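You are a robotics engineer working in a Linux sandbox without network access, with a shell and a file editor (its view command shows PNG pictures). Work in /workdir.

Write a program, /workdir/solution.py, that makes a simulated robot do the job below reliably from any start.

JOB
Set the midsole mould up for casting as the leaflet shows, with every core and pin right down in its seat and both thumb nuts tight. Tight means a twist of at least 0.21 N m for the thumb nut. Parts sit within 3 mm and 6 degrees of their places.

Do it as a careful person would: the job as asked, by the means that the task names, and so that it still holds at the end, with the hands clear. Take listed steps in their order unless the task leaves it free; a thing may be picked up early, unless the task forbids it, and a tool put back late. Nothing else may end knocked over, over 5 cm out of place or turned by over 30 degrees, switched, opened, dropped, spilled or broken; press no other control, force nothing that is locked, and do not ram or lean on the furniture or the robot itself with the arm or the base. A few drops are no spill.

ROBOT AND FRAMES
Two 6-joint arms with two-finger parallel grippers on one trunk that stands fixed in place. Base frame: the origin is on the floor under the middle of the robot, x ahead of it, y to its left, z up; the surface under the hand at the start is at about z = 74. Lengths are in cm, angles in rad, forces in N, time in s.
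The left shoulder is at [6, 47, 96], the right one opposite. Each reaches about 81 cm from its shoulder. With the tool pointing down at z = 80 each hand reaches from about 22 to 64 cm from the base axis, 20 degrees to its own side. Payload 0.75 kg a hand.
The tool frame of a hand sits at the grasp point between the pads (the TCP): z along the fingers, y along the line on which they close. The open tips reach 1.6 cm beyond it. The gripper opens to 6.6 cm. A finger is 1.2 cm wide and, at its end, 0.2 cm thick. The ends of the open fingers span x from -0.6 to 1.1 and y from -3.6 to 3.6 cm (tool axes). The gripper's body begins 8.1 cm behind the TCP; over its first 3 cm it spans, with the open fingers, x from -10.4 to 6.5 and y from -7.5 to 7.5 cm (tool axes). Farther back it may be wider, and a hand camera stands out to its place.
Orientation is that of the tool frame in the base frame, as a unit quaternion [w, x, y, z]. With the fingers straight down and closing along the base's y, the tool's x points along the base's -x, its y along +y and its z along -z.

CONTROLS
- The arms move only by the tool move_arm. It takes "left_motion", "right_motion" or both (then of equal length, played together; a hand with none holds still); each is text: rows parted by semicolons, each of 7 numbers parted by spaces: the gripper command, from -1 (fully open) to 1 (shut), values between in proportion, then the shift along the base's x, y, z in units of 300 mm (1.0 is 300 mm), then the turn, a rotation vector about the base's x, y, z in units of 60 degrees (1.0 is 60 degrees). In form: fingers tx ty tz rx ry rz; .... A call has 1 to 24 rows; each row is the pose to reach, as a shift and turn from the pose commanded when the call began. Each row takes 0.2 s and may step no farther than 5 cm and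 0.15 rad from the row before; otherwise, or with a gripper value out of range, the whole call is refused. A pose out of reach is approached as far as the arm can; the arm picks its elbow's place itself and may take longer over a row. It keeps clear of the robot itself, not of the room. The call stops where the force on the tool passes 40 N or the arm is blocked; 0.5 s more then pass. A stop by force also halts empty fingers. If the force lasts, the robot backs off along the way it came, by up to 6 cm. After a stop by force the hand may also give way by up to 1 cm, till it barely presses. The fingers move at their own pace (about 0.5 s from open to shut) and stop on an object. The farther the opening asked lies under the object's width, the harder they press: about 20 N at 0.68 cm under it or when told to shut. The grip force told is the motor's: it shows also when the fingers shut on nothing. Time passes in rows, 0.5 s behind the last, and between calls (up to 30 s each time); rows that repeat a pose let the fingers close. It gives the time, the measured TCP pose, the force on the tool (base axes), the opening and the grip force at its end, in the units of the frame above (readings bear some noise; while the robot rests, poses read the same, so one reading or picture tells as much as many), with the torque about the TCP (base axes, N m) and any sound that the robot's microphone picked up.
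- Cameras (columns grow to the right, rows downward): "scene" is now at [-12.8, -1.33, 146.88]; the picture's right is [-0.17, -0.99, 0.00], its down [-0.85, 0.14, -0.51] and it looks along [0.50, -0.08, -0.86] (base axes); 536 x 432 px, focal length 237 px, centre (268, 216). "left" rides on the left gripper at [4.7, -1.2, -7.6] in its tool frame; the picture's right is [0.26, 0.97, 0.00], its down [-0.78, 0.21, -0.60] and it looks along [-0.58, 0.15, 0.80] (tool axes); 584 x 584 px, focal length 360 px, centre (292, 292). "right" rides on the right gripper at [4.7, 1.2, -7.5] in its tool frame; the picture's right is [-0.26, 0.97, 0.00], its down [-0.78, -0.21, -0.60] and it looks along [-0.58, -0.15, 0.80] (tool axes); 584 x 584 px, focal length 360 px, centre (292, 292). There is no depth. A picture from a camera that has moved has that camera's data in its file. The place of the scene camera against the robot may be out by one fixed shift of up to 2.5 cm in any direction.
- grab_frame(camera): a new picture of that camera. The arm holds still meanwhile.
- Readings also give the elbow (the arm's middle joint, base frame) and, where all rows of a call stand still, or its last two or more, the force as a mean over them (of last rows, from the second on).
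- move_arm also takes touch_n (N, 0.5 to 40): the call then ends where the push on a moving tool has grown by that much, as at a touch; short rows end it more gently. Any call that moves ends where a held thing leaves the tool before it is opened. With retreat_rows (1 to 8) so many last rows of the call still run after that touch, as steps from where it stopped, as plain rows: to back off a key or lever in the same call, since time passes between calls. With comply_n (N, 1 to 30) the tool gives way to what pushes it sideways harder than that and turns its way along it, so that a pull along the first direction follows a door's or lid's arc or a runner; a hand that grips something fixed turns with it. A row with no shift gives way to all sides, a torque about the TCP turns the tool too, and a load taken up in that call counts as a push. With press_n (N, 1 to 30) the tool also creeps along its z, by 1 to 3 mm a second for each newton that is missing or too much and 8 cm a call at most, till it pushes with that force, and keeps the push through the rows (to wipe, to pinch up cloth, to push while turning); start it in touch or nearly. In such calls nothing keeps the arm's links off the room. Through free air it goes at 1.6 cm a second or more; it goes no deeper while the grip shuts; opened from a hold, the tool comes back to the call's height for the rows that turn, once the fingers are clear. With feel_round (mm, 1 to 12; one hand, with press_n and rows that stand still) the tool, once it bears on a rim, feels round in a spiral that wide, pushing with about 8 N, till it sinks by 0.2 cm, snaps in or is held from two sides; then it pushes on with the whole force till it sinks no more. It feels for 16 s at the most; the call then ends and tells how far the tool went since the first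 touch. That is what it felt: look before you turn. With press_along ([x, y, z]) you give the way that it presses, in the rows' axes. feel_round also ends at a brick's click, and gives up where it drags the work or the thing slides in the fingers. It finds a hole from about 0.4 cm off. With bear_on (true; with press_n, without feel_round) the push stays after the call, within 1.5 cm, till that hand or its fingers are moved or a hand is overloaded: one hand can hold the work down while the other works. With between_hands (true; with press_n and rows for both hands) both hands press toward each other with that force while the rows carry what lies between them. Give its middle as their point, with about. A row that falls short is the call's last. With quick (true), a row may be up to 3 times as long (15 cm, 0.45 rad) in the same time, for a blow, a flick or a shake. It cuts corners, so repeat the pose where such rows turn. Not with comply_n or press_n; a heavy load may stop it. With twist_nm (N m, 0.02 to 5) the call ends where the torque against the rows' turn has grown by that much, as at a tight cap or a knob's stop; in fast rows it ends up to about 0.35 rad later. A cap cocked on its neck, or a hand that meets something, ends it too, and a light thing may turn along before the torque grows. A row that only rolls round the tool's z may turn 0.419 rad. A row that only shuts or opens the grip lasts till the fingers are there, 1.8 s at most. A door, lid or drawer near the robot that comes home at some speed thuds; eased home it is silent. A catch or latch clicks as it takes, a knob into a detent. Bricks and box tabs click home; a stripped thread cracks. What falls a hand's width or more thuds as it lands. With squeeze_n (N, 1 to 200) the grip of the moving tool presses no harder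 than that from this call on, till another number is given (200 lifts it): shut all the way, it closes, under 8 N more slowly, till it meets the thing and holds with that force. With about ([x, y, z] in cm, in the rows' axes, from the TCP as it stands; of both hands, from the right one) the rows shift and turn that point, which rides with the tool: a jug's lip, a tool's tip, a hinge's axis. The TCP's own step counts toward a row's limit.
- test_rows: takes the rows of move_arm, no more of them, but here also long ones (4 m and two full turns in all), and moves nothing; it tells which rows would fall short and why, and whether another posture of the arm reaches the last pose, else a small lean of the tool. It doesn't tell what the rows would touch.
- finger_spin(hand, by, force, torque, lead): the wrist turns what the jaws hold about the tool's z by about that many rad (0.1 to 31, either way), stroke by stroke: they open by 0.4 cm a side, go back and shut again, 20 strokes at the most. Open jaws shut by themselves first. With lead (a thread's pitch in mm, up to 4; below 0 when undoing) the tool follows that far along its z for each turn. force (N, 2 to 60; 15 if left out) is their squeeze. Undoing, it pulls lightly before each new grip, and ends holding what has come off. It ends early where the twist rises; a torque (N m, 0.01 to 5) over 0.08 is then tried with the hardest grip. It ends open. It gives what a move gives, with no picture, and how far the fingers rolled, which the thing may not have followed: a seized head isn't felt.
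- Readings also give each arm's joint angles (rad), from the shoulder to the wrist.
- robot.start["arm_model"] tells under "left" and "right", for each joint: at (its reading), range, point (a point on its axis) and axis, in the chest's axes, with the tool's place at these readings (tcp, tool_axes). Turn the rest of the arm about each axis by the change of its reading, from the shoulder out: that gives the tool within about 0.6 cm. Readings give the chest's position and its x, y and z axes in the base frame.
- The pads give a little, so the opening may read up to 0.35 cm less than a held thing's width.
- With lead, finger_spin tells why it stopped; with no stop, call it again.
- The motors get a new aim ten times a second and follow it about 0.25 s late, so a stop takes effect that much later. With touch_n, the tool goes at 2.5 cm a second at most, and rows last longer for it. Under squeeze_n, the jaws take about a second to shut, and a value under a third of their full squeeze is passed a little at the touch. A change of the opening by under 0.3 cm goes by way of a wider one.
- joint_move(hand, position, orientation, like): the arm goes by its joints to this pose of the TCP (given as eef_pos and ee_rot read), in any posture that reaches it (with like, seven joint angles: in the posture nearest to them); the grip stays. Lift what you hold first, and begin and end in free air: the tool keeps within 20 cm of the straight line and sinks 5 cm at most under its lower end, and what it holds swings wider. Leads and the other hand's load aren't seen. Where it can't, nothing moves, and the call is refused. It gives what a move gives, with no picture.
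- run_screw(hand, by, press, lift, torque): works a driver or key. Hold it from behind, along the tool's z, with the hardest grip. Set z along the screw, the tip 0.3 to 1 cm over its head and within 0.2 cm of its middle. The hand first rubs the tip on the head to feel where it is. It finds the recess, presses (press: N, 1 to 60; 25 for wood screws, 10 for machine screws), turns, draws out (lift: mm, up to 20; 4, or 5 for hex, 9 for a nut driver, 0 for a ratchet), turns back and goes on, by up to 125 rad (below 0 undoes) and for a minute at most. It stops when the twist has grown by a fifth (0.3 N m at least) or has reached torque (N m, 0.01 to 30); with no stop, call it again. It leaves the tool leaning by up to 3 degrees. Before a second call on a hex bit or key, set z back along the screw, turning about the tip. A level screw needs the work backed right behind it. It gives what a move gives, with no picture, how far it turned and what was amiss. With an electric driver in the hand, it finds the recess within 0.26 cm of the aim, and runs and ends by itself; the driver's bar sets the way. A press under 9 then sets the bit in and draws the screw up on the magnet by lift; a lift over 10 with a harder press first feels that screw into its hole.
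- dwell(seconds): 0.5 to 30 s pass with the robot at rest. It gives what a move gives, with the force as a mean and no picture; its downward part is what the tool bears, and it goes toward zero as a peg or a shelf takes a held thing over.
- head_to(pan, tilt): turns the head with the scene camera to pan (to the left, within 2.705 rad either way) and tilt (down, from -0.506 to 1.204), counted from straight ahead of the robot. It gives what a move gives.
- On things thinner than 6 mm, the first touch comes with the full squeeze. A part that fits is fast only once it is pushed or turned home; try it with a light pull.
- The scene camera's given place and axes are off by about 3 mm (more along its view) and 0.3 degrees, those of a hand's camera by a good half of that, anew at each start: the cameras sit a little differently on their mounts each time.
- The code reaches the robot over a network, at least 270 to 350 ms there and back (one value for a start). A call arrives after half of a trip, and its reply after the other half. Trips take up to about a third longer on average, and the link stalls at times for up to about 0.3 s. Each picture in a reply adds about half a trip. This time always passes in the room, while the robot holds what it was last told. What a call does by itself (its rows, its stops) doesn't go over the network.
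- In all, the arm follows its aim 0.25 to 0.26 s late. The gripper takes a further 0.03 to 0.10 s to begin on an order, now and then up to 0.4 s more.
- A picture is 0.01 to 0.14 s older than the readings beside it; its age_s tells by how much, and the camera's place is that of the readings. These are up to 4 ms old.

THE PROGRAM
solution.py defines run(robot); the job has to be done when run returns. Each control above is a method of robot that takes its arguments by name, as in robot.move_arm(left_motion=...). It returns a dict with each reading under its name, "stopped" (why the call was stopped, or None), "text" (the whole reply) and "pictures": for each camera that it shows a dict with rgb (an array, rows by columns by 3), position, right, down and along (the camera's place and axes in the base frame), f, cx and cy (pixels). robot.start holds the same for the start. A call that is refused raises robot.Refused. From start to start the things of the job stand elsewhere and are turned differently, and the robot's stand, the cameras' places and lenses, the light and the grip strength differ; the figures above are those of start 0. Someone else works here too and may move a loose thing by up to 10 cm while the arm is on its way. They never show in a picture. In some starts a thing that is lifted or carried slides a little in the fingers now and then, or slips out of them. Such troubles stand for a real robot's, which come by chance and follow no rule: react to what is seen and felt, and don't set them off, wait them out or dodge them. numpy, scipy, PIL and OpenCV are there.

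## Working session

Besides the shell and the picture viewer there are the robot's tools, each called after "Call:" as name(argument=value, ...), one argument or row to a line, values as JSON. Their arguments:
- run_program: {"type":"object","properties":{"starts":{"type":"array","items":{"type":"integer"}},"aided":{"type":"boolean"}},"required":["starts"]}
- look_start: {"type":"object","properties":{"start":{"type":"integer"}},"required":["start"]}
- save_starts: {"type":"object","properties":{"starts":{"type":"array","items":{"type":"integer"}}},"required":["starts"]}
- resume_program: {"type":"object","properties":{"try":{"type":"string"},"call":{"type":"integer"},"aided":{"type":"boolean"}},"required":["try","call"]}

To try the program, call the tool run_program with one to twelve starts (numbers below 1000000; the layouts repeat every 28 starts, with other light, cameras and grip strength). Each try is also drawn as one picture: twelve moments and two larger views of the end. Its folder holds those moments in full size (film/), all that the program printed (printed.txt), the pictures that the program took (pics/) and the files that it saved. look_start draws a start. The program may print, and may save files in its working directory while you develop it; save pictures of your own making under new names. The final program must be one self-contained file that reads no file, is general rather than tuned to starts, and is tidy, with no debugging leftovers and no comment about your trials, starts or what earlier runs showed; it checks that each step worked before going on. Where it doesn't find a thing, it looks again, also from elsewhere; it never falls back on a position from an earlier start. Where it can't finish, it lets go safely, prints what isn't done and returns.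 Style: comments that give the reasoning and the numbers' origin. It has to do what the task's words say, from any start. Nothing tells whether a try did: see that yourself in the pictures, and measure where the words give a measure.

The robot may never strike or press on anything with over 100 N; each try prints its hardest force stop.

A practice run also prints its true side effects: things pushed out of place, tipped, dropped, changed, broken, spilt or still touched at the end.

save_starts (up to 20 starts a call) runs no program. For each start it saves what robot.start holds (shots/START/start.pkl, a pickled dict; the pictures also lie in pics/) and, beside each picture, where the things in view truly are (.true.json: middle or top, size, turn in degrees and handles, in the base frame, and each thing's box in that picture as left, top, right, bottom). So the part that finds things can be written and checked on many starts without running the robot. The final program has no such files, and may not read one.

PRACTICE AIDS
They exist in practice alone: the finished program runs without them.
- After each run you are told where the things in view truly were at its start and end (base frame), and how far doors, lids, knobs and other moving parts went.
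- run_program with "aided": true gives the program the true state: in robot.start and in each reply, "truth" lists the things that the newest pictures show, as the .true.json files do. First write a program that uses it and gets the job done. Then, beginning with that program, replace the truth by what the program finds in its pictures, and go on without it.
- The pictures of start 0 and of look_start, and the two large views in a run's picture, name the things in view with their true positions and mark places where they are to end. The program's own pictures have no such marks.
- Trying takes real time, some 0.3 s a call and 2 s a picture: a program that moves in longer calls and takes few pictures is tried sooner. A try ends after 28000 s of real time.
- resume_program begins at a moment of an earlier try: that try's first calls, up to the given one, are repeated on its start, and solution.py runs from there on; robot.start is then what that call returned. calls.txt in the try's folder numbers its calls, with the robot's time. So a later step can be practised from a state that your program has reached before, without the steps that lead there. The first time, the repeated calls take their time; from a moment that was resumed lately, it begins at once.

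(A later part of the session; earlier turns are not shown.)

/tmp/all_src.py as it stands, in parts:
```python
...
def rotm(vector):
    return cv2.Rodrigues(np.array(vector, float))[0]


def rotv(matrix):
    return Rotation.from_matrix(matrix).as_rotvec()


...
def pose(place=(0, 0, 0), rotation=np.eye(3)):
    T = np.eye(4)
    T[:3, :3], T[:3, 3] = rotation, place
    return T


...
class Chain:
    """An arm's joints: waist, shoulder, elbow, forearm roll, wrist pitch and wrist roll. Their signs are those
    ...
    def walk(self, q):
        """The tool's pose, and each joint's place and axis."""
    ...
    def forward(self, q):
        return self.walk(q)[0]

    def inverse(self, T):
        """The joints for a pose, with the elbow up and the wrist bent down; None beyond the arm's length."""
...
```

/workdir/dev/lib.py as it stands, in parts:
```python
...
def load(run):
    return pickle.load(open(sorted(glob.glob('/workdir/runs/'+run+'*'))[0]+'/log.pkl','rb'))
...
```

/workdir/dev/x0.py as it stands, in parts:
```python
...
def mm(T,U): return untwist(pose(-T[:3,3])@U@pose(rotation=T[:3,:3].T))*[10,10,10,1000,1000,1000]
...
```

```bash
cd /workdir; cat > dev/c1.py <<'E'
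exec(open('/workdir/dev/lib.py').read())
def track(run,side):
    L=load(run); st=L[0]['out']; ch=Chain(st,side)
    rd=lambda o: np.array(o[side+'_joint angles'])[Chain.USED]*ch.signs
    C=ch.forward(rd(st)); rows=[]
    for i,e in enumerate(L[1:],1):
        o=e['out']; m=e['kw'].get(side+'_motion')
        if not m: continue
        r=np.array(m.split(';')[-1].split(),float); C=pose(C[:3,3]+r[1:4]*30,rotm(r[4:]*np.pi/3)@C[:3,:3]); q=rd(o)
        if o['stopped']: C=ch.forward(q)
        T,pl,ax=ch.walk(q); F=np.array(o[side+'_ft_force']); M=np.array(o[side+'_ft_torque'])
        tau=(ax*(np.cross(T[:3,3]-pl,F)/100+M)).sum(1)
        c=ch.inverse(C)
        rows.append((i,len(m.split(';')),q,None if c is None else c-q,tau,o[side+'_width'],bool(o['stopped'])))
    return rows
if __name__=='__main__':
    a,b=int(sys.argv[3]),int(sys.argv[4])
    for i,n,q,d,tau,w,s in track(sys.argv[1],sys.argv[2]):
        if a<=i<=b: print(i,n,q.round(2),(d*1000).round().astype(int),tau.round(2),w,'STOP' if s else '')
E
python3 dev/c1.py 019 left 0 100
```

```text
1 18 [-0.56 -0.42  2.24 -0.01  1.3  -0.56] [ -9   0  30  13 -25  -9] [ 0.07  0.04 -1.    0.06 -0.47 -0.  ] 6.61 
37 15 [-1.09  0.51  1.36  0.17  1.03 -0.55] [ -7  15 -12  19  -5 -19] [ 0.16  0.25  1.74 -0.12  1.31 -0.03] 6.61 
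39 10 [-0.86  0.6   1.46 -0.32  0.69  0.71] [ -8   8  14  30 -43 -29] [-0.33 -0.82 -0.4  -0.06  0.07  0.05] 6.61 
41 17 [-1.13  0.75  1.28  0.87  0.92 -1.46] [ -2  26 -34   3  24 -11] [ 0.32 -0.31  1.08 -0.23  0.9   0.01] 6.61 
43 12 [-0.63  0.79  1.05  0.05  1.33  0.02] [ -9  13  -9  22 -10 -15] [ 0.21  0.73  2.31  0.1   1.65 -0.02] 5.0 
44 5 [-0.64  0.86  1.12  0.07  1.18 -0.  ] [-12  22  -5  28 -19 -26] [ 0.09 -1.37 -1.02  0.05 -0.18 -0.01] 5.0 
46 9 [-0.64  0.92  1.12  0.07  1.13 -0.01] [-12  18 -15  28 -13 -26] [ 0.22  0.67  2.07 -0.    1.47 -0.04] 5.0 
47 3 [-0.64  0.93  1.1   0.07  1.14 -0.01] [-12   1  -8  27 -12 -24] [-0.12  0.76  1.57 -0.13  0.92 -0.01] 5.0 
48 4 [-0.64  0.93  1.1   0.07  1.15 -0.01] [-11   1  -8  31 -14 -21] [-0.25  0.83  1.19 -0.06  0.66  0.01] 2.69 
49 6 [-0.64  0.77  1.06  0.06  1.33  0.02] [ -8 -25   2  24 -20 -19] [-0.23  1.74  0.46 -0.07 -0.54  0.02] 2.69 
51 6 [-0.87  0.89  0.8   0.07  1.48 -0.05] [ -9  17 -17  24  -5 -15] [ 0.54  1.76  2.78  0.08  1.9  -0.  ] 2.69 
52 4 [-0.86  0.93  0.85  0.06  1.4  -0.03] [ -8  17 -12  19  -8 -14] [-0.29 -0.77 -0.37 -0.08  0.12 -0.01] 2.69 
54 4 [-0.86  0.95  0.83  0.06  1.4  -0.03] [ -9  19 -24  19  -3 -13] [-0.13  1.48  2.55 -0.06  1.79  0.02] 2.69 
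55 3 [-0.86  0.96  0.83  0.06  1.41 -0.03] [-11  17 -19  19  -6 -15] [0.56 1.43 2.5  0.17 1.74 0.01] 2.69 
56 3 [-0.86  0.96  0.82  0.06  1.41 -0.03] [-12  16 -14  19  -7 -16] [0.12 1.02 2.47 0.03 1.97 0.03] 2.69 
57 3 [-0.86  0.96  0.82  0.06  1.42 -0.03] [-13  -6  -2  19  -9 -16] [ 0.    0.36 -0.57  0.06 -0.89  0.01] 2.69 
58 3 [-0.86  0.98  0.79  0.06  1.42 -0.03] [-12   5   1  19 -15 -18] [ 0.58  0.96  2.37  0.2   1.93 -0.  ] 2.69 
59 10 [-0.86  0.96  0.84  0.06  1.38 -0.03] [ -4   3   3  19  -9 -13] [ 0.22 -4.39 -4.57  0.22 -2.3  -0.  ] 2.69 
61 4 [-0.86  0.96  0.84  0.06  1.38 -0.03] [ -4   5  -2  20  -9 -13] [-0.33 -0.58 -1.1  -0.05 -0.89  0.01] 3.99 
62 2 [-0.86  0.96  0.83  0.06  1.43 -0.03] [ -8 -17  -7  22 -12 -14] [-0.27  1.48  0.7  -0.1  -0.17  0.01] 3.99 
63 14 [-1.    0.76  1.25  0.56  1.   -1.33] [ -7  27 -28  -1  27 -10] [-0.13 -1.16 -0.84  0.12 -0.3  -0.02] 3.99 
64 3 [-1.    0.81  1.25  0.56  0.98 -1.34] [ -5  41 -32 -12  10  -4] [ 0.6  -5.16 -1.04  0.5   1.32 -0.03] 3.92 
65 5 [-1.01  0.83  1.2   0.53  1.02 -1.31] [ -3  27 -40  -4  19  -1] [ 0.41  0.43  1.79 -0.16  1.19  0.05] 3.99 
66 4 [-1.    0.83  1.17  0.52  1.04 -1.29] [  1  13 -40  -4  26   2] [ 0.24  0.84  1.14 -0.12  0.48  0.05] 3.99 
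67 4 [-1.    0.83  1.17  0.51  1.05 -1.28] [ -3  13 -37   5  19  -3] [ 1.    1.05  1.98 -0.07  1.06 -0.03] 2.73 
68 17 [-0.72  0.77  1.28 -0.44  0.93  1.27] [ -6   2  15   1 -42   7] [-0.88  1.03  1.42  0.05  0.6   0.02] 2.69 
70 4 [-0.72  0.77  1.28 -0.44  0.94  1.28] [ -6  -1  18   8 -54  -5] [-0.47  0.12  1.7   0.1   1.16 -0.02] 3.99 
71 17 [-1.01  0.81  1.25  0.56  0.95 -1.35] [  3  30 -38  -3  24  -9] [ 0.13 -1.24  1.05 -0.23  1.14 -0.05] 3.99 
72 5 [-1.    0.81  1.22  0.53  1.01 -1.3 ] [  0  -1 -40   4  21  -9] [-0.3   1.88  0.77 -0.3  -0.29  0.01] 4.03 
73 3 [-1.    0.8   1.22  0.54  1.   -1.32] [ -5  30 -43   5  17 -12] [-0.21 -0.14  1.05 -0.26  0.97 -0.01] 3.99 
74 4 [-1.    0.8   1.22  0.55  1.   -1.33] [ -5  30 -43   1  17  -5] [ 0.16 -1.75  0.16 -0.01  0.86 -0.  ] 2.87 
75 16 [-0.72  0.77  1.28 -0.44  0.92  1.29] [ -7   2  18   5 -50  -9] [-0.54  0.02  0.79  0.08  0.34  0.04] 2.69 
76 4 [-0.72  0.77  1.28 -0.44  0.93  1.28] [ -7   2  20   5 -59   1] [-0.42  0.25  1.32  0.13  0.84  0.03] 3.99 
77 17 [-1.01  0.82  1.24  0.56  0.96 -1.36] [  5  32 -33   0  19  -4] [ 0.02 -1.41  0.96 -0.21  1.11 -0.  ] 3.99 
78 5 [-1.    0.81  1.22  0.54  1.   -1.31] [  1   0 -44  -2  28  -2] [-0.25  1.35  0.18 -0.14 -0.57  0.01] 3.99 
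79 4 [-1.    0.81  1.21  0.54  1.01 -1.31] [ -5  11 -48  -2  27  -8] [ 0.05  1.47  1.03 -0.2   0.11  0.04] 3.99 
80 4 [-1.    0.81  1.21  0.53  1.01 -1.31] [ -5  11 -45   2  29  -8] [ 0.44 -0.45 -0.11  0.25  0.01  0.04] 2.87 
81 17 [-0.72  0.78  1.27 -0.44  0.94  1.28] [ -8  -5  22  -1 -57  -4] [0.44 0.55 1.53 0.55 0.67 0.09] 2.69 
82 4 [-0.72  0.78  1.27 -0.44  0.94  1.28] [ -8  -5  24   2 -59  -1] [-0.72  0.19  1.36  0.04  0.92  0.01] 3.99 
83 17 [-1.02  0.81  1.25  0.57  0.96 -1.37] [  4  32 -38  -2  20  -1] [ 0.59  0.45  1.74 -0.25  1.08  0.02] 3.99 
84 5 [-1.    0.81  1.22  0.55  1.   -1.32] [  2   2 -45  -3  23  -2] [-0.45  2.02  0.82 -0.35 -0.33  0.  ] 3.99 
85 3 [-1.01  0.81  1.21  0.55  1.   -1.33] [ -2  19 -45   0  21  -4] [ 0.67  1.22  1.45 -0.15  0.67  0.03] 3.99 
86 4 [-1.01  0.81  1.21  0.54  1.   -1.33] [ -2  19 -45   2  21  -4] [ 0.48  0.79  1.55 -0.03  0.91  0.09] 2.87 
87 17 [-0.72  0.78  1.27 -0.44  0.94  1.29] [ -6   0  14  -1 -47  -9] [-0.21  0.5   1.83  0.54  0.93  0.13] 2.69 
89 4 [-0.72  0.78  1.27 -0.44  0.94  1.29] [ -6  -2  15   5 -49  -8] [-0.42  0.06  1.41  0.18  0.99  0.05] 3.99 
90 17 [-1.01  0.81  1.26  0.56  0.94 -1.38] [  2  32 -44  -2  27  -5] [ 0.25 -0.29  1.3  -0.12  1.03  0.03] 3.99 
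91 5 [-1.    0.81  1.23  0.54  1.   -1.33] [  0   3 -48  -2  26   1] [-0.49  1.74  0.67 -0.25 -0.34  0.05] 3.99 
92 3 [-1.01  0.81  1.22  0.54  1.   -1.34] [ -3  13 -45  -1  26  -3] [-0.15  1.62  1.16 -0.26  0.13  0.06] 3.99 
93 4 [-1.    0.81  1.22  0.54  1.   -1.34] [ -5  13 -44   1  22  -3] [ 0.63 -0.03  0.58  0.09  0.35  0.02] 2.9 
94 17 [-0.72  0.77  1.29 -0.44  0.92  1.28] [ -5   4  15   6 -44  -2] [-0.77 -0.42  0.22 -0.04  0.23  0.05] 2.87 
95 4 [-0.72  0.78  1.28 -0.44  0.93  1.29] [ -5   0  16   6 -55  -3] [-0.48 -0.26  0.86  0.02  0.66  0.01] 3.99 
96 17 [-1.01  0.82  1.24  0.56  0.95 -1.36] [  5  32 -35  -2  23  -9] [-0.05 -2.    0.23 -0.03  0.8   0.01] 3.95 
97 4 [-1.    0.81  1.22  0.54  1.   -1.31] [  5   0 -41   0  21  -3] [-0.8   1.59  0.38 -0.33 -0.55  0.01] 3.99 
98 4 [-1.    0.81  1.21  0.54  1.   -1.33] [ -3  30 -39   4  12  -7] [ 0.9  -0.06  1.29 -0.06  1.2  -0.04] 3.99 
99 4 [-1.    0.81  1.21  0.54  1.   -1.33] [ -3  28 -37   4  10  -7] [ 0.52 -0.37  1.98 -0.1   1.7   0.07] 2.87 
100 17 [-0.72  0.77  1.29 -0.45  0.91  1.3 ] [ -3   7  14   7 -40  -5] [-0.44 -0.4   0.18  0.11  0.05  0.07] 2.69 
```

```bash
cd /workdir; cat > dev/c2.py <<'E'
exec(open('/workdir/dev/lib.py').read())
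from scipy.optimize import least_squares
def track(run,side):
    L=load(run); st=L[0]['out']; ch=Chain(st,side)
    rd=lambda o: np.array(o[side+'_joint angles'])[Chain.USED]*ch.signs
    C=ch.forward(rd(st)); rows=[]; q0=rd(st)
    for i,e in enumerate(L[1:],1):
        o=e['out']; m=e['kw'].get(side+'_motion')
        if not m: continue
        R=np.array([r.split() for r in m.split(';')],float)
        path=[pose(C[:3,3]+r[1:4]*30,rotm(r[4:]*np.pi/3)@C[:3,:3]) for r in R]; C0=C; C=path[-1]; q=rd(o)
        if o['stopped']: break
        rows.append((i,len(R),q,C,np.array(o[side+'_ft_force']),o[side+'_width'],[C0]+path))
    return ch,rows
ch,rows=track(sys.argv[1],sys.argv[2])
for i,n,q,C,F,w,path in rows:
    T=ch.forward(q)
    if int(sys.argv[3])<=i<=int(sys.argv[4]): print(i,n,'pos read-cmd mm',((T[:3,3]-C[:3,3])*10).round(1),'rot in tool',(rotv(C[:3,:3].T@T[:3,:3])*1000).round(),'in base',(rotv(T[:3,:3]@C[:3,:3].T)*1000).round(),F,w,'cmd z',C[2,3].round(2))
E
python3 dev/c2.py 019 left 0 92;python3 dev/c2.py 019 left 190 215
```

```text
1 18 pos read-cmd mm [ 2.6 -2.1  8.8] rot in tool [13.  2. -4.] in base [-13.   2.   3.] [ 2.9 -1.5  1. ] 6.61 cmd z 97.61
37 15 pos read-cmd mm [-1.5  3.9  2.9] rot in tool [10. 11.  2.] in base [-1. 14. -5.] [-2.9  5.3  0.4] 6.61 cmd z 90.66
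39 10 pos read-cmd mm [-1.9  0.4  7.3] rot in tool [29.  2.  3.] in base [ -3.  24. -15.] [-0.5 -0.1  1.7] 6.61 cmd z 84.67
41 17 pos read-cmd mm [-2.3  2.1  3.5] rot in tool [18.  4. 12.] in base [ -4.   6. -21.] [-2.9  4.9  1.5] 6.61 cmd z 85.71
43 12 pos read-cmd mm [-2.3  2.5  4.3] rot in tool [21.  7.  1.] in base [-13.  18.   0.] [-7.2  5.5  0.2] 5.0 cmd z 84.52
44 5 pos read-cmd mm [-0.6  2.4 10.1] rot in tool [25.  3.  2.] in base [-18.  18.  -1.] [ 1.5 -0.9  2.3] 5.0 cmd z 78.16
46 9 pos read-cmd mm [-2.5  4.1  5.3] rot in tool [25. 12.  1.] in base [-12.  25.   0.] [-5.9  4.6  1.5] 5.0 cmd z 75.26
47 3 pos read-cmd mm [-3.1  4.7 -1.9] rot in tool [25. 21.  1.] in base [-7. 32.  1.] [-4.6  3.   0.3] 5.0 cmd z 76.2
48 4 pos read-cmd mm [-4.2  4.  -1.9] rot in tool [28. 23. -3.] in base [-8. 35.  5.] [-3.   1.6 -0.3] 2.69 cmd z 76.2
49 6 pos read-cmd mm [ -5.1   3.4 -13.5] rot in tool [24. 44.  7.] in base [ 8. 49. -4.] [ 1.2 -1.3 -3.9] 2.69 cmd z 87.08
51 6 pos read-cmd mm [-2.1  2.8  4. ] rot in tool [24.  7.  4.] in base [-11.  23.  -3.] [-6.2  8.4 -1.7] 2.69 cmd z 86.33
52 4 pos read-cmd mm [-1.   2.4  6.1] rot in tool [19.  3.  3.] in base [-10.  17.  -2.] [-0.2 -0.6  1.6] 2.69 cmd z 82.27
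54 4 pos read-cmd mm [-1.7  4.3  3.5] rot in tool [19. 10.  1.] in base [-5. 20.  0.] [-6.6  7.1 -0.5] 2.69 cmd z 81.83
55 3 pos read-cmd mm [-0.7  4.7  3.9] rot in tool [19. 10.  1.] in base [-5. 20.  1.] [-5.7  7.9 -0.5] 2.69 cmd z 81.83
56 3 pos read-cmd mm [0.4 4.3 4.7] rot in tool [19.  7.  1.] in base [-8. 18.  1.] [-6.9  8.1  0.5] 2.69 cmd z 81.81
57 3 pos read-cmd mm [ 0.5  5.1 -4.5] rot in tool [18. 20.  1.] in base [ 2. 27.  2.] [ 2.3 -2.5 -1.8] 2.69 cmd z 82.74
58 3 pos read-cmd mm [1.1 3.8 3.2] rot in tool [19. 10.  2.] in base [-5. 21. -0.] [-6.2  8.5  0.6] 2.69 cmd z 81.72
59 10 pos read-cmd mm [-1.4 -0.3  2.2] rot in tool [19.  4.  4.] in base [-9. 17. -3.] [ 8.6 -9.1  4.8] 2.69 cmd z 81.07
61 4 pos read-cmd mm [-2.3  0.4  1.9] rot in tool [20.  7.  4.] in base [-8. 20. -3.] [ 2.1 -3.2 -0.2] 3.99 cmd z 81.07
62 2 pos read-cmd mm [ -4.1   5.3 -11.7] rot in tool [21. 37.  4.] in base [14. 41. -1.] [-0.5 -0.1 -2.9] 3.99 cmd z 83.42
63 14 pos read-cmd mm [1.9 1.7 7. ] rot in tool [22. -6.  5.] in base [-17.  -6. -15.] [ 0.3 -0.5  1.7] 3.99 cmd z 82.69
64 3 pos read-cmd mm [ 2.4  3.3 14.1] rot in tool [ 13. -16.   2.] in base [ -9. -16.  -9.] [-4.   6.1 11.3] 3.92 cmd z 79.17
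65 5 pos read-cmd mm [-1.5  4.5  3.5] rot in tool [ 6. -2.  6.] in base [-3. -1. -8.] [-3.9  5.9  0.9] 3.99 cmd z 80.64
66 4 pos read-cmd mm [-3.6  3.5 -4.4] rot in tool [ 4.  2. 12.] in base [  2.   4. -12.] [-1.7  2.9 -0.9] 3.99 cmd z 82.11
67 4 pos read-cmd mm [-3.2  5.1 -4.2] rot in tool [-0. 11.  8.] in base [ 3. 12. -6.] [-3.   6.4 -0.7] 2.73 cmd z 82.11
68 17 pos read-cmd mm [-1.3  2.5  4.7] rot in tool [25.  3. -8.] in base [ 8. 25. -3.] [-3.8  1.7 -1.2] 2.69 cmd z 80.67
70 4 pos read-cmd mm [-3.5  2.3  4.1] rot in tool [38.  1.  0.] in base [  8.  34. -15.] [-5.4  4.6  1.4] 3.99 cmd z 80.67
71 17 pos read-cmd mm [-3.7  0.2  6.1] rot in tool [19. -4. 16.] in base [ -9.  -3. -24.] [-4.8  6.1  4. ] 3.99 cmd z 79.96
72 5 pos read-cmd mm [ -6.1   6.1 -13. ] rot in tool [-10.  18.  24.] in base [ 19.  20. -16.] [ 0.2 -0.8 -3.8] 4.03 cmd z 82.76
73 3 pos read-cmd mm [-2.2  5.9  3.6] rot in tool [ 5.  7. 10.] in base [ -0.   8. -11.] [-3.5  3.2  1.7] 3.99 cmd z 81.35
74 4 pos read-cmd mm [-1.6  6.1  3.9] rot in tool [4. 4. 5.] in base [-1.  4. -6.] [-2.9  3.7  4.4] 2.87 cmd z 81.35
75 16 pos read-cmd mm [-1.8  2.4  5.4] rot in tool [31.  1.  6.] in base [  6.  26. -18.] [-3.5  2.1  0.3] 2.69 cmd z 80.39
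76 4 pos read-cmd mm [-2.9  2.8  5.8] rot in tool [38.  2. -3.] in base [  9.  35. -12.] [-4.   3.3  0.7] 3.99 cmd z 80.39
77 17 pos read-cmd mm [-4.2 -0.8  7.9] rot in tool [19. -4. 10.] in base [-12.  -3. -18.] [-4.9  6.1  4.3] 3.99 cmd z 79.78
78 5 pos read-cmd mm [ -5.6   5.7 -13.1] rot in tool [-6. 12. 23.] in base [ 16.  14. -17.] [ 1.1 -1.6 -3.3] 3.99 cmd z 82.56
79 4 pos read-cmd mm [-2.7  7.7 -7.8] rot in tool [-4.  9. 20.] in base [ 12.  11. -15.] [-0.6  1.1 -2.5] 3.99 cmd z 82.33
80 4 pos read-cmd mm [-2.7  6.4 -7.2] rot in tool [ 1. 10. 17.] in base [  6.  12. -15.] [0.2 1.3 0.7] 2.87 cmd z 82.33
81 17 pos read-cmd mm [-1.8  3.9  2.6] rot in tool [37.  8.  3.] in base [ 15.  31. -17.] [-3.4  4.8  0. ] 2.69 cmd z 80.59
82 4 pos read-cmd mm [-1.9  3.3  3.4] rot in tool [38.  6. -1.] in base [ 12.  34. -14.] [-4.6  3.1  0.9] 3.99 cmd z 80.59
83 17 pos read-cmd mm [-4.1  0.7  6.9] rot in tool [16. -3.  9.] in base [-10.  -3. -16.] [-3.3  5.7  0.8] 3.99 cmd z 79.98
84 5 pos read-cmd mm [ -6.4   6.2 -12.1] rot in tool [-10.  12.  24.] in base [ 19.  15. -16.] [ 0.  -1.  -4.1] 3.99 cmd z 82.54
85 3 pos read-cmd mm [-3.6  6.1 -2.9] rot in tool [-1.  7. 14.] in base [  6.   9. -11.] [-1.2  3.3 -1.3] 3.99 cmd z 81.9
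86 4 pos read-cmd mm [-3.9  6.  -3.1] rot in tool [-0.  9. 13.] in base [  5.  10. -11.] [-2.4  4.3 -0.2] 2.87 cmd z 81.9
87 17 pos read-cmd mm [-2.4  3.4  3.1] rot in tool [31.  7.  9.] in base [ 12.  24. -20.] [-5.1  5.   0.4] 2.69 cmd z 80.53
89 4 pos read-cmd mm [-3.2  2.8  2.6] rot in tool [35.  3.  4.] in base [  9.  30. -17.] [-4.5  3.9  1.3] 3.99 cmd z 80.53
90 17 pos read-cmd mm [-3.9  1.6  5.3] rot in tool [18. -1. 12.] in base [-10.  -1. -19.] [-3.7  5.2  2.1] 3.99 cmd z 79.97
91 5 pos read-cmd mm [ -5.9   7.  -12.4] rot in tool [-9. 13. 20.] in base [ 16.  15. -12.] [ 0.  -1.  -3.6] 3.99 cmd z 82.46
92 3 pos read-cmd mm [-3.4  6.1 -5.8] rot in tool [-1.  8. 15.] in base [  7.   9. -13.] [-1.   1.1 -2.7] 3.99 cmd z 82.19
190 4 pos read-cmd mm [-0.6  0.   9.7] rot in tool [ 25. -10.   0.] in base [ -5.  24. -10.] [-3.   2.6  5.2] 4.03 cmd z 78.82
191 17 pos read-cmd mm [-3.1 -4.2 17.7] rot in tool [ 34. -11.   8.] in base [-26. -12. -23.] [-5.9  6.1 13. ] 3.95 cmd z 78.68
192 4 pos read-cmd mm [-4.4  1.4  2.6] rot in tool [13.  1.  9.] in base [ -8.   1. -14.] [-0.8  0.1  1. ] 4.03 cmd z 80.23
193 4 pos read-cmd mm [-0.8  5.7  4.1] rot in tool [ 9. -0.  1.] in base [-7. -1. -5.] [-3.2  6.1  1.2] 3.99 cmd z 80.07
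194 4 pos read-cmd mm [-1.9  1.7  5. ] rot in tool [16. -2.  7.] in base [-11.  -2. -14.] [-1.9  3.8  2.1] 2.87 cmd z 80.07
195 17 pos read-cmd mm [-0.5  2.2  9. ] rot in tool [27. -7.  1.] in base [ -2.  25. -11.] [-6.7  5.8  5.6] 2.69 cmd z 78.94
196 4 pos read-cmd mm [-1.6  0.9  9. ] rot in tool [ 34. -10.  -1.] in base [ -3.  33. -13.] [-6.2  4.4  6. ] 3.95 cmd z 78.94
197 17 pos read-cmd mm [-2.  -2.7 17.4] rot in tool [ 30. -15.   5.] in base [-23. -16. -19.] [-4.4  6.4 13.3] 3.99 cmd z 78.75
198 4 pos read-cmd mm [-3.8  3.4  0.7] rot in tool [ 3.  2. 14.] in base [  3.   3. -14.] [-1.1  3.2 -1. ] 3.99 cmd z 80.55
199 4 pos read-cmd mm [-2.3  3.3  5. ] rot in tool [11.  1. 10.] in base [ -5.   2. -13.] [-3.   5.6  1.8] 3.99 cmd z 80.15
200 4 pos read-cmd mm [-1.7  2.9  5.7] rot in tool [12. -1. 10.] in base [ -6.  -1. -14.] [-2.2  4.1  1.3] 2.87 cmd z 80.15
201 17 pos read-cmd mm [-0.8 -0.8 12.5] rot in tool [ 17. -11.  -4.] in base [-7. 19. -3.] [-3.3  2.5  5.4] 2.87 cmd z 78.71
203 4 pos read-cmd mm [-2.  -0.3 10.5] rot in tool [24. -9.  8.] in base [ -5.  21. -17.] [-0.7  0.4  6.5] 3.99 cmd z 78.71
204 17 pos read-cmd mm [-1.1 -4.7 19.2] rot in tool [ 40. -16.   7.] in base [-31. -17. -26.] [-7.5  8.5 14. ] 3.95 cmd z 78.54
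205 4 pos read-cmd mm [-4.1 -4.8  2. ] rot in tool [27. -4.  6.] in base [-21.  -4. -18.] [ 3.4 -7.1  1.9] 3.99 cmd z 80.23
206 3 pos read-cmd mm [-7.5 -0.6 -1.8] rot in tool [15.  4. 20.] in base [ -5.   5. -24.] [-1.7 -0.5  0. ] 3.95 cmd z 80.73
207 4 pos read-cmd mm [-10.6  -5.8  -0.4] rot in tool [26.  5. 32.] in base [-10.   6. -40.] [ 1.5 -4.9 -0.8] 2.69 cmd z 80.73
208 16 pos read-cmd mm [-6.6 -3.1 10. ] rot in tool [ 33. -13.   7.] in base [ -7.  29. -20.] [-6.2  3.9  6.5] 2.69 cmd z 78.81
209 4 pos read-cmd mm [-7.2 -3.6 10.9] rot in tool [ 40. -13.   8.] in base [ -6.  35. -24.] [-5.8  4.   6.1] 3.95 cmd z 78.81
210 17 pos read-cmd mm [-5.8  1.1  6.1] rot in tool [17.  1. 15.] in base [ -9.   2. -21.] [-4.   5.9  2.9] 3.99 cmd z 79.97
211 3 pos read-cmd mm [-3.3  4.7  4.1] rot in tool [12.  1. 11.] in base [ -5.   2. -15.] [-3.4  6.3  1.1] 3.99 cmd z 80.21
212 4 pos read-cmd mm [-3.1  6.2  3.7] rot in tool [ 8.  0. 13.] in base [ -1.   2. -16.] [-3.8  6.2  0.7] 3.99 cmd z 80.34
213 4 pos read-cmd mm [-4.2  3.3  4.2] rot in tool [14. -1.  5.] in base [-10.  -1. -11.] [-2.4  5.4 -0.3] 2.69 cmd z 80.34
```

```bash
cd /workdir
ls runs/*/pics/*scene* | grep -v 000_ ; python3 - <<'E'
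import json,glob
for n in range(28):
    for f in glob.glob(f'/workdir/shots/{n}/pics/*.true.json'):
        for t in json.load(open(f))['things']:
            if t['name']=='leaflet': print(n,f[-22:],t)
print(json.load(open('/workdir/shots/0/pics/000_scene.json')))
E
```

```text
runs/004_start0/pics/003_scene.json
runs/004_start0/pics/003_scene.png
runs/007_start0/pics/005_scene.json
runs/007_start0/pics/005_scene.png
runs/007_start11/pics/005_scene.json
runs/007_start11/pics/005_scene.png
runs/007_start4/pics/005_scene.json
runs/007_start4/pics/005_scene.png
2 cs/000_scene.true.json {'name': 'leaflet', 'centre': [71.1, -16.0, 87.3], 'size': [42.0, 19.3, 26.5], 'yaw': -99.0, 'tilt': 0, 'foot_top_z': [74.0, 100.5], 'box': [186, 84, 292, 167]}
2 cs/000_right.true.json {'name': 'leaflet', 'centre': [71.1, -16.0, 87.3], 'size': [42.0, 19.3, 26.5], 'yaw': -99.0, 'tilt': 0, 'foot_top_z': [74.0, 100.5], 'box': [387, 268, 584, 584]}
2 ics/000_left.true.json {'name': 'leaflet', 'centre': [71.1, -16.0, 87.3], 'size': [42.0, 19.3, 26.5], 'yaw': -99.0, 'tilt': 0, 'foot_top_z': [74.0, 100.5], 'box': [0, 308, 292, 584]}
10 cs/000_scene.true.json {'name': 'leaflet', 'centre': [73.4, -6.9, 87.3], 'size': [42.0, 19.3, 26.5], 'yaw': -90.0, 'tilt': 0, 'foot_top_z': [74.0, 100.5], 'box': [165, 109, 278, 197]}
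10 cs/000_right.true.json {'name': 'leaflet', 'centre': [73.4, -6.9, 87.3], 'size': [42.0, 19.3, 26.5], 'yaw': -90.0, 'tilt': 0, 'foot_top_z': [74.0, 100.5], 'box': [427, 302, 584, 574]}
10 ics/000_left.true.json {'name': 'leaflet', 'centre': [73.4, -6.9, 87.3], 'size': [42.0, 19.3, 26.5], 'yaw': -90.0, 'tilt': 0, 'foot_top_z': [74.0, 100.5], 'box': [0, 351, 358, 584]}
15 cs/000_scene.true.json {'name': 'leaflet', 'centre': [68.2, -5.2, 87.3], 'size': [42.0, 19.3, 26.5], 'yaw': -81.0, 'tilt': 0, 'foot_top_z': [74.0, 100.5], 'box': [184, 58, 311, 166]}
15 cs/000_right.true.json {'name': 'leaflet', 'centre': [68.2, -5.2, 87.3], 'size': [42.0, 19.3, 26.5], 'yaw': -81.0, 'tilt': 0, 'foot_top_z': [74.0, 100.5], 'box': [392, 315, 584, 584]}
15 ics/000_left.true.json {'name': 'leaflet', 'centre': [68.2, -5.2, 87.3], 'size': [42.0, 19.3, 26.5], 'yaw': -81.0, 'tilt': 0, 'foot_top_z': [74.0, 100.5], 'box': [0, 352, 384, 584]}
17 cs/000_scene.true.json {'name': 'leaflet', 'centre': [67.5, -11.3, 87.3], 'size': [42.0, 19.3, 26.5], 'yaw': -94.0, 'tilt': 0, 'foot_top_z': [74.0, 100.5], 'box': [252, 165, 354, 238]}
17 cs/000_right.true.json {'name': 'leaflet', 'centre': [67.5, -11.3, 87.3], 'size': [42.0, 19.3, 26.5], 'yaw': -94.0, 'tilt': 0, 'foot_top_z': [74.0, 100.5], 'box': [411, 298, 584, 584]}
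17 ics/000_left.true.json {'name': 'leaflet', 'centre': [67.5, -11.3, 87.3], 'size': [42.0, 19.3, 26.5], 'yaw': -94.0, 'tilt': 0, 'foot_top_z': [74.0, 100.5], 'box': [0, 343, 312, 584]}
18 cs/000_scene.true.json {'name': 'leaflet', 'centre': [70.3, -0.1, 87.3], 'size': [42.0, 19.3, 26.5], 'yaw': -86.0, 'tilt': 0, 'foot_top_z': [74.0, 100.5], 'box': [142, 47, 275, 156]}
18 cs/000_right.true.json {'name': 'leaflet', 'centre': [70.3, -0.1, 87.3], 'size': [42.0, 19.3, 26.5], 'yaw': -86.0, 'tilt': 0, 'foot_top_z': [74.0, 100.5], 'box': [486, 324, 584, 556]}
18 ics/000_left.true.json {'name': 'leaflet', 'centre': [70.3, -0.1, 87.3], 'size': [42.0, 19.3, 26.5], 'yaw': -86.0, 'tilt': 0, 'foot_top_z': [74.0, 100.5], 'box': [0, 367, 410, 584]}
20 cs/000_scene.true.json {'name': 'leaflet', 'centre': [65.6, -10.0, 87.3], 'size': [42.0, 19.3, 26.5], 'yaw': -96.0, 'tilt': 0, 'foot_top_z': [74.0, 100.5], 'box': [184, 145, 291, 223]}
20 cs/000_right.true.json {'name': 'leaflet', 'centre': [65.6, -10.0, 87.3], 'size': [42.0, 19.3, 26.5], 'yaw': -96.0, 'tilt': 0, 'foot_top_z': [74.0, 100.5]}
20 ics/000_left.true.json {'name': 'leaflet', 'centre': [65.6, -10.0, 87.3], 'size': [42.0, 19.3, 26.5], 'yaw': -96.0, 'tilt': 0, 'foot_top_z': [74.0, 100.5], 'box': [0, 334, 354, 584]}
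22 cs/000_scene.true.json {'name': 'leaflet', 'centre': [70.5, -0.7, 87.3], 'size': [42.0, 19.3, 26.5], 'yaw': -94.0, 'tilt': 0, 'foot_top_z': [74.0, 100.5], 'box': [198, 47, 336, 146]}
22 cs/000_right.true.json {'name': 'leaflet', 'centre': [70.5, -0.7, 87.3], 'size': [42.0, 19.3, 26.5], 'yaw': -94.0, 'tilt': 0, 'foot_top_z': [74.0, 100.5], 'box': [550, 286, 584, 313]}
22 ics/000_left.true.json {'name': 'leaflet', 'centre': [70.5, -0.7, 87.3], 'size': [42.0, 19.3, 26.5], 'yaw': -94.0, 'tilt': 0, 'foot_top_z': [74.0, 100.5], 'box': [0, 351, 391, 584]}
24 cs/000_scene.true.json {'name': 'leaflet', 'centre': [68.9, -1.4, 87.3], 'size': [42.0, 19.3, 26.5], 'yaw': -87.0, 'tilt': 0, 'foot_top_z': [74.0, 100.5], 'box': [173, 150, 280, 233]}
24 cs/000_right.true.json {'name': 'leaflet', 'centre': [68.9, -1.4, 87.3], 'size': [42.0, 19.3, 26.5], 'yaw': -87.0, 'tilt': 0, 'foot_top_z': [74.0, 100.5]}
24 ics/000_left.true.json {'name': 'leaflet', 'centre': [68.9, -1.4, 87.3], 'size': [42.0, 19.3, 26.5], 'yaw': -87.0, 'tilt': 0, 'foot_top_z': [74.0, 100.5], 'box': [3, 374, 429, 584]}
25 cs/000_scene.true.json {'name': 'leaflet', 'centre': [66.4, -15.1, 87.3], 'size': [42.0, 19.3, 26.5], 'yaw': -85.0, 'tilt': 0, 'foot_top_z': [74.0, 100.5], 'box': [192, 95, 318, 194]}
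25 cs/000_right.true.json {'name': 'leaflet', 'centre': [66.4, -15.1, 87.3], 'size': [42.0, 19.3, 26.5], 'yaw': -85.0, 'tilt': 0, 'foot_top_z': [74.0, 100.5], 'box': [406, 295, 584, 584]}
25 ics/000_left.true.json {'name': 'leaflet', 'centre': [66.4, -15.1, 87.3], 'size': [42.0, 19.3, 26.5], 'yaw': -85.0, 'tilt': 0, 'foot_top_z': [74.0, 100.5], 'box': [0, 326, 288, 584]}
26 cs/000_scene.true.json {'name': 'leaflet', 'centre': [74.7, -9.7, 87.3], 'size': [42.0, 19.3, 26.5], 'yaw': -97.0, 'tilt': 0, 'foot_top_z': [74.0, 100.5], 'box': [197, 78, 313, 164]}
26 cs/000_right.true.json {'name': 'leaflet', 'centre': [74.7, -9.7, 87.3], 'size': [42.0, 19.3, 26.5], 'yaw': -97.0, 'tilt': 0, 'foot_top_z': [74.0, 100.5], 'box': [482, 308, 584, 549]}
26 ics/000_left.true.json {'name': 'leaflet', 'centre': [74.7, -9.7, 87.3], 'size': [42.0, 19.3, 26.5], 'yaw': -97.0, 'tilt': 0, 'foot_top_z': [74.0, 100.5], 'box': [0, 319, 329, 584]}
27 cs/000_scene.true.json {'name': 'leaflet', 'centre': [70.9, -7.9, 87.3], 'size': [42.0, 19.3, 26.5], 'yaw': -95.0, 'tilt': 0, 'foot_top_z': [74.0, 100.5], 'box': [212, 114, 318, 190]}
27 cs/000_right.true.json {'name': 'leaflet', 'centre': [70.9, -7.9, 87.3], 'size': [42.0, 19.3, 26.5], 'yaw': -95.0, 'tilt': 0, 'foot_top_z': [74.0, 100.5], 'box': [397, 255, 584, 568]}
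27 ics/000_left.true.json {'name': 'leaflet', 'centre': [70.9, -7.9, 87.3], 'size': [42.0, 19.3, 26.5], 'yaw': -95.0, 'tilt': 0, 'foot_top_z': [74.0, 100.5], 'box': [0, 298, 351, 584]}
{'position': [-12.8, -1.33, 146.88], 'right': [-0.1661, -0.9861, 0.0], 'down': [-0.8483, 0.1429, -0.5098], 'along': [0.5027, -0.0847, -0.8603], 'f': 236.9, 'cx': 268.0, 'cy': 216.0, 'age_s': 0.037}
```

```bash
cd /workdir; python3 - <<'E'
import cv2,numpy as np
ims=[cv2.imread(f) for f in ['runs/007_start11/pics/005_scene.png','runs/007_start4/pics/005_scene.png','shots/17/pics/000_scene.png','shots/22/pics/000_scene.png']]
cr=[(130,90),(130,90),(140,110),(100,20)]
o=[cv2.resize(im[y:y+200,x:x+300],None,fx=2.5,fy=2.5,interpolation=cv2.INTER_CUBIC) for im,(x,y) in zip(ims,cr)]
cv2.imwrite('view/a.png',np.vstack([np.hstack(o[:2]),np.hstack(o[2:])]))
E
```

```text
(no output)
```

View /workdir/view/a.png

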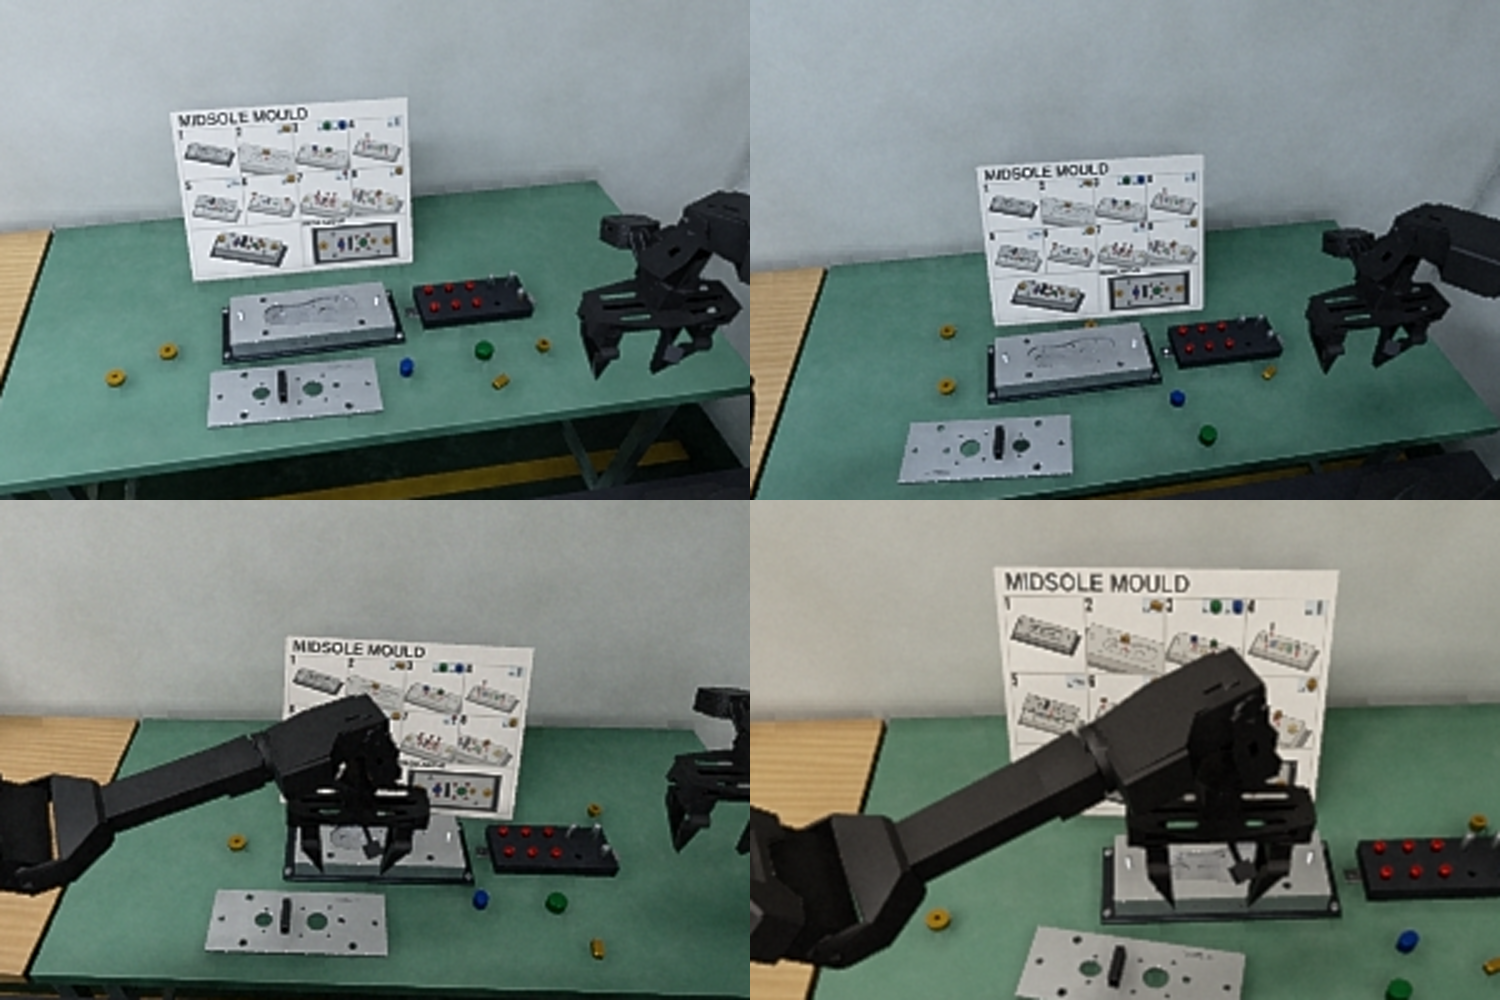

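```bash
cd /workdir; cat > dev/col.py <<'E'
import json,glob,cv2,numpy as np
np.set_printoptions(precision=2,suppress=True,linewidth=200)
import collections
D=collections.defaultdict(list)
tiles=[]
for n in range(28):
  for cam in('scene','right','left'):
    im=cv2.imread(f'shots/{n}/pics/000_{cam}.png')[...,::-1].astype(np.float32); im=cv2.GaussianBlur(im,(0,0),0.8)
    for t in json.load(open(f'shots/{n}/pics/000_{cam}.true.json'))['things']:
        if 'box' not in t or t['name'] in('leaflet','cover plate','guide pin'): continue
        l,u,r,b=t['box']
        if r-l<4 or b-u<4 or l<8 or u<8 or r>im.shape[1]-8 or b>im.shape[0]-8: continue
        bg=np.median(im[u-8:b+8,l-8:r+8].reshape(-1,3),0); w,h=(r-l)//4,(b-u)//4
        c=np.median(im[u+h:b-h,l+w:r-w].reshape(-1,3),0)
        D[t['name'],cam=='scene'].append(np.log(c+6))
        if t['name']!='core pin': D['bench',cam=='scene'].append(np.log(bg+6))
for k in sorted(D):
    a=np.array(D[k]); f=np.c_[a[:,0]-a[:,1],a[:,2]-a[:,1],np.exp(a[:,1])]
    print(k,len(a),'r/g',np.percentile(f[:,0],[3,20,50,80,97]),'b/g',np.percentile(f[:,1],[3,20,50,80,97]),'g',np.percentile(f[:,2],[3,50,97]).round())
E
python3 dev/col.py
```

```text
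('arch core', False) 21 r/g [0.21 0.22 0.26 0.27 0.3 ] b/g [-1.7  -1.62 -1.56 -1.44 -1.34] g [ 86. 116. 167.]
('arch core', True) 21 r/g [0.06 0.11 0.15 0.2  0.27] b/g [-1.18 -1.06 -0.95 -0.86 -0.67] g [ 72.  86. 102.]
('ball core', False) 16 r/g [-1.84 -1.75 -1.66 -1.46 -1.43] b/g [-0.86 -0.76 -0.65 -0.56 -0.52] g [ 64. 106. 167.]
('ball core', True) 28 r/g [-1.69 -1.58 -1.52 -1.45 -1.39] b/g [-0.91 -0.85 -0.81 -0.75 -0.67] g [61. 71. 87.]
('bench', False) 123 r/g [-0.75 -0.38 -0.28 -0.22 -0.09] b/g [-0.92 -0.42 -0.23 -0.1   0.07] g [ 59. 105. 139.]
('bench', True) 145 r/g [-0.42 -0.36 -0.31 -0.27 -0.21] b/g [-0.24 -0.21 -0.17 -0.13 -0.07] g [ 84. 111. 152.]
('core pin', False) 137 r/g [1.62 2.02 2.09 2.15 2.22] b/g [-0.44 -0.37 -0.3  -0.24 -0.12] g [14. 17. 23.]
('heel core', False) 21 r/g [-1.36 -1.26 -1.22 -1.15 -0.97] b/g [0.66 0.71 0.85 0.92 0.98] g [26. 62. 99.]
('heel core', True) 28 r/g [-1.11 -1.05 -1.01 -0.94 -0.85] b/g [0.68 0.74 0.78 0.83 0.88] g [32. 40. 52.]
('sprue bush', False) 23 r/g [0.22 0.24 0.29 0.31 0.35] b/g [-1.54 -1.43 -1.33 -1.21 -1.13] g [ 51.  78. 102.]
('sprue bush', True) 16 r/g [0.07 0.12 0.19 0.23 0.27] b/g [-1.13 -0.95 -0.87 -0.8  -0.66] g [58. 73. 82.]
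('thumb nut', False) 42 r/g [0.1  0.19 0.23 0.27 0.28] b/g [-1.61 -1.54 -1.47 -1.37 -0.94] g [ 68. 105. 147.]
('thumb nut', True) 52 r/g [0.1  0.16 0.2  0.23 0.27] b/g [-1.2  -1.13 -1.07 -0.95 -0.78] g [ 85.  98. 125.]
```

```bash
cd /workdir; python3 - <<'E'
import cv2,numpy as np,json
o=[]
for n in (8,21,27,20):
    im=cv2.imread(f'shots/{n}/pics/000_right.png')
    T=json.load(open(f'shots/{n}/pics/000_right.true.json'))['things']
    st=[t for t in T if t['name']=='core pin' and t['tilt']!=0]
    print(n,st)
    b=st[0].get('box') if st else None
    if not b: o.append(np.zeros((480,480,3),np.uint8)); continue
    c=((b[0]+b[2])/2,(b[1]+b[3])/2)
    o.append(cv2.resize(np.uint8(255*(cv2.getRectSubPix(im,(96,96),c)/255)**0.7),None,fx=5,fy=5,interpolation=cv2.INTER_CUBIC)[::-1,::-1])
cv2.imwrite('view/a.png',np.hstack(o[:3]))
E
```

```text
8 [{'name': 'core pin', 'centre': [54.2, -27.4, 75.9], 'size': [1.3, 1.3, 3.4], 'yaw': 57.0, 'tilt': 5, 'foot_top_z': [74.1, 77.7], 'box': [371, 240, 382, 256]}]
21 [{'name': 'core pin', 'centre': [42.3, -22.6, 75.0], 'size': [1.3, 1.3, 3.4], 'yaw': 30.0, 'tilt': 104, 'foot_top_z': [74.0, 76.1], 'box': [428, 149, 470, 176]}]
27 [{'name': 'core pin', 'centre': [45.7, -25.0, 74.6], 'size': [1.3, 1.3, 3.4], 'yaw': 125.0, 'tilt': 90, 'foot_top_z': [73.9, 75.4], 'box': [427, 115, 454, 147]}]
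20 []
```

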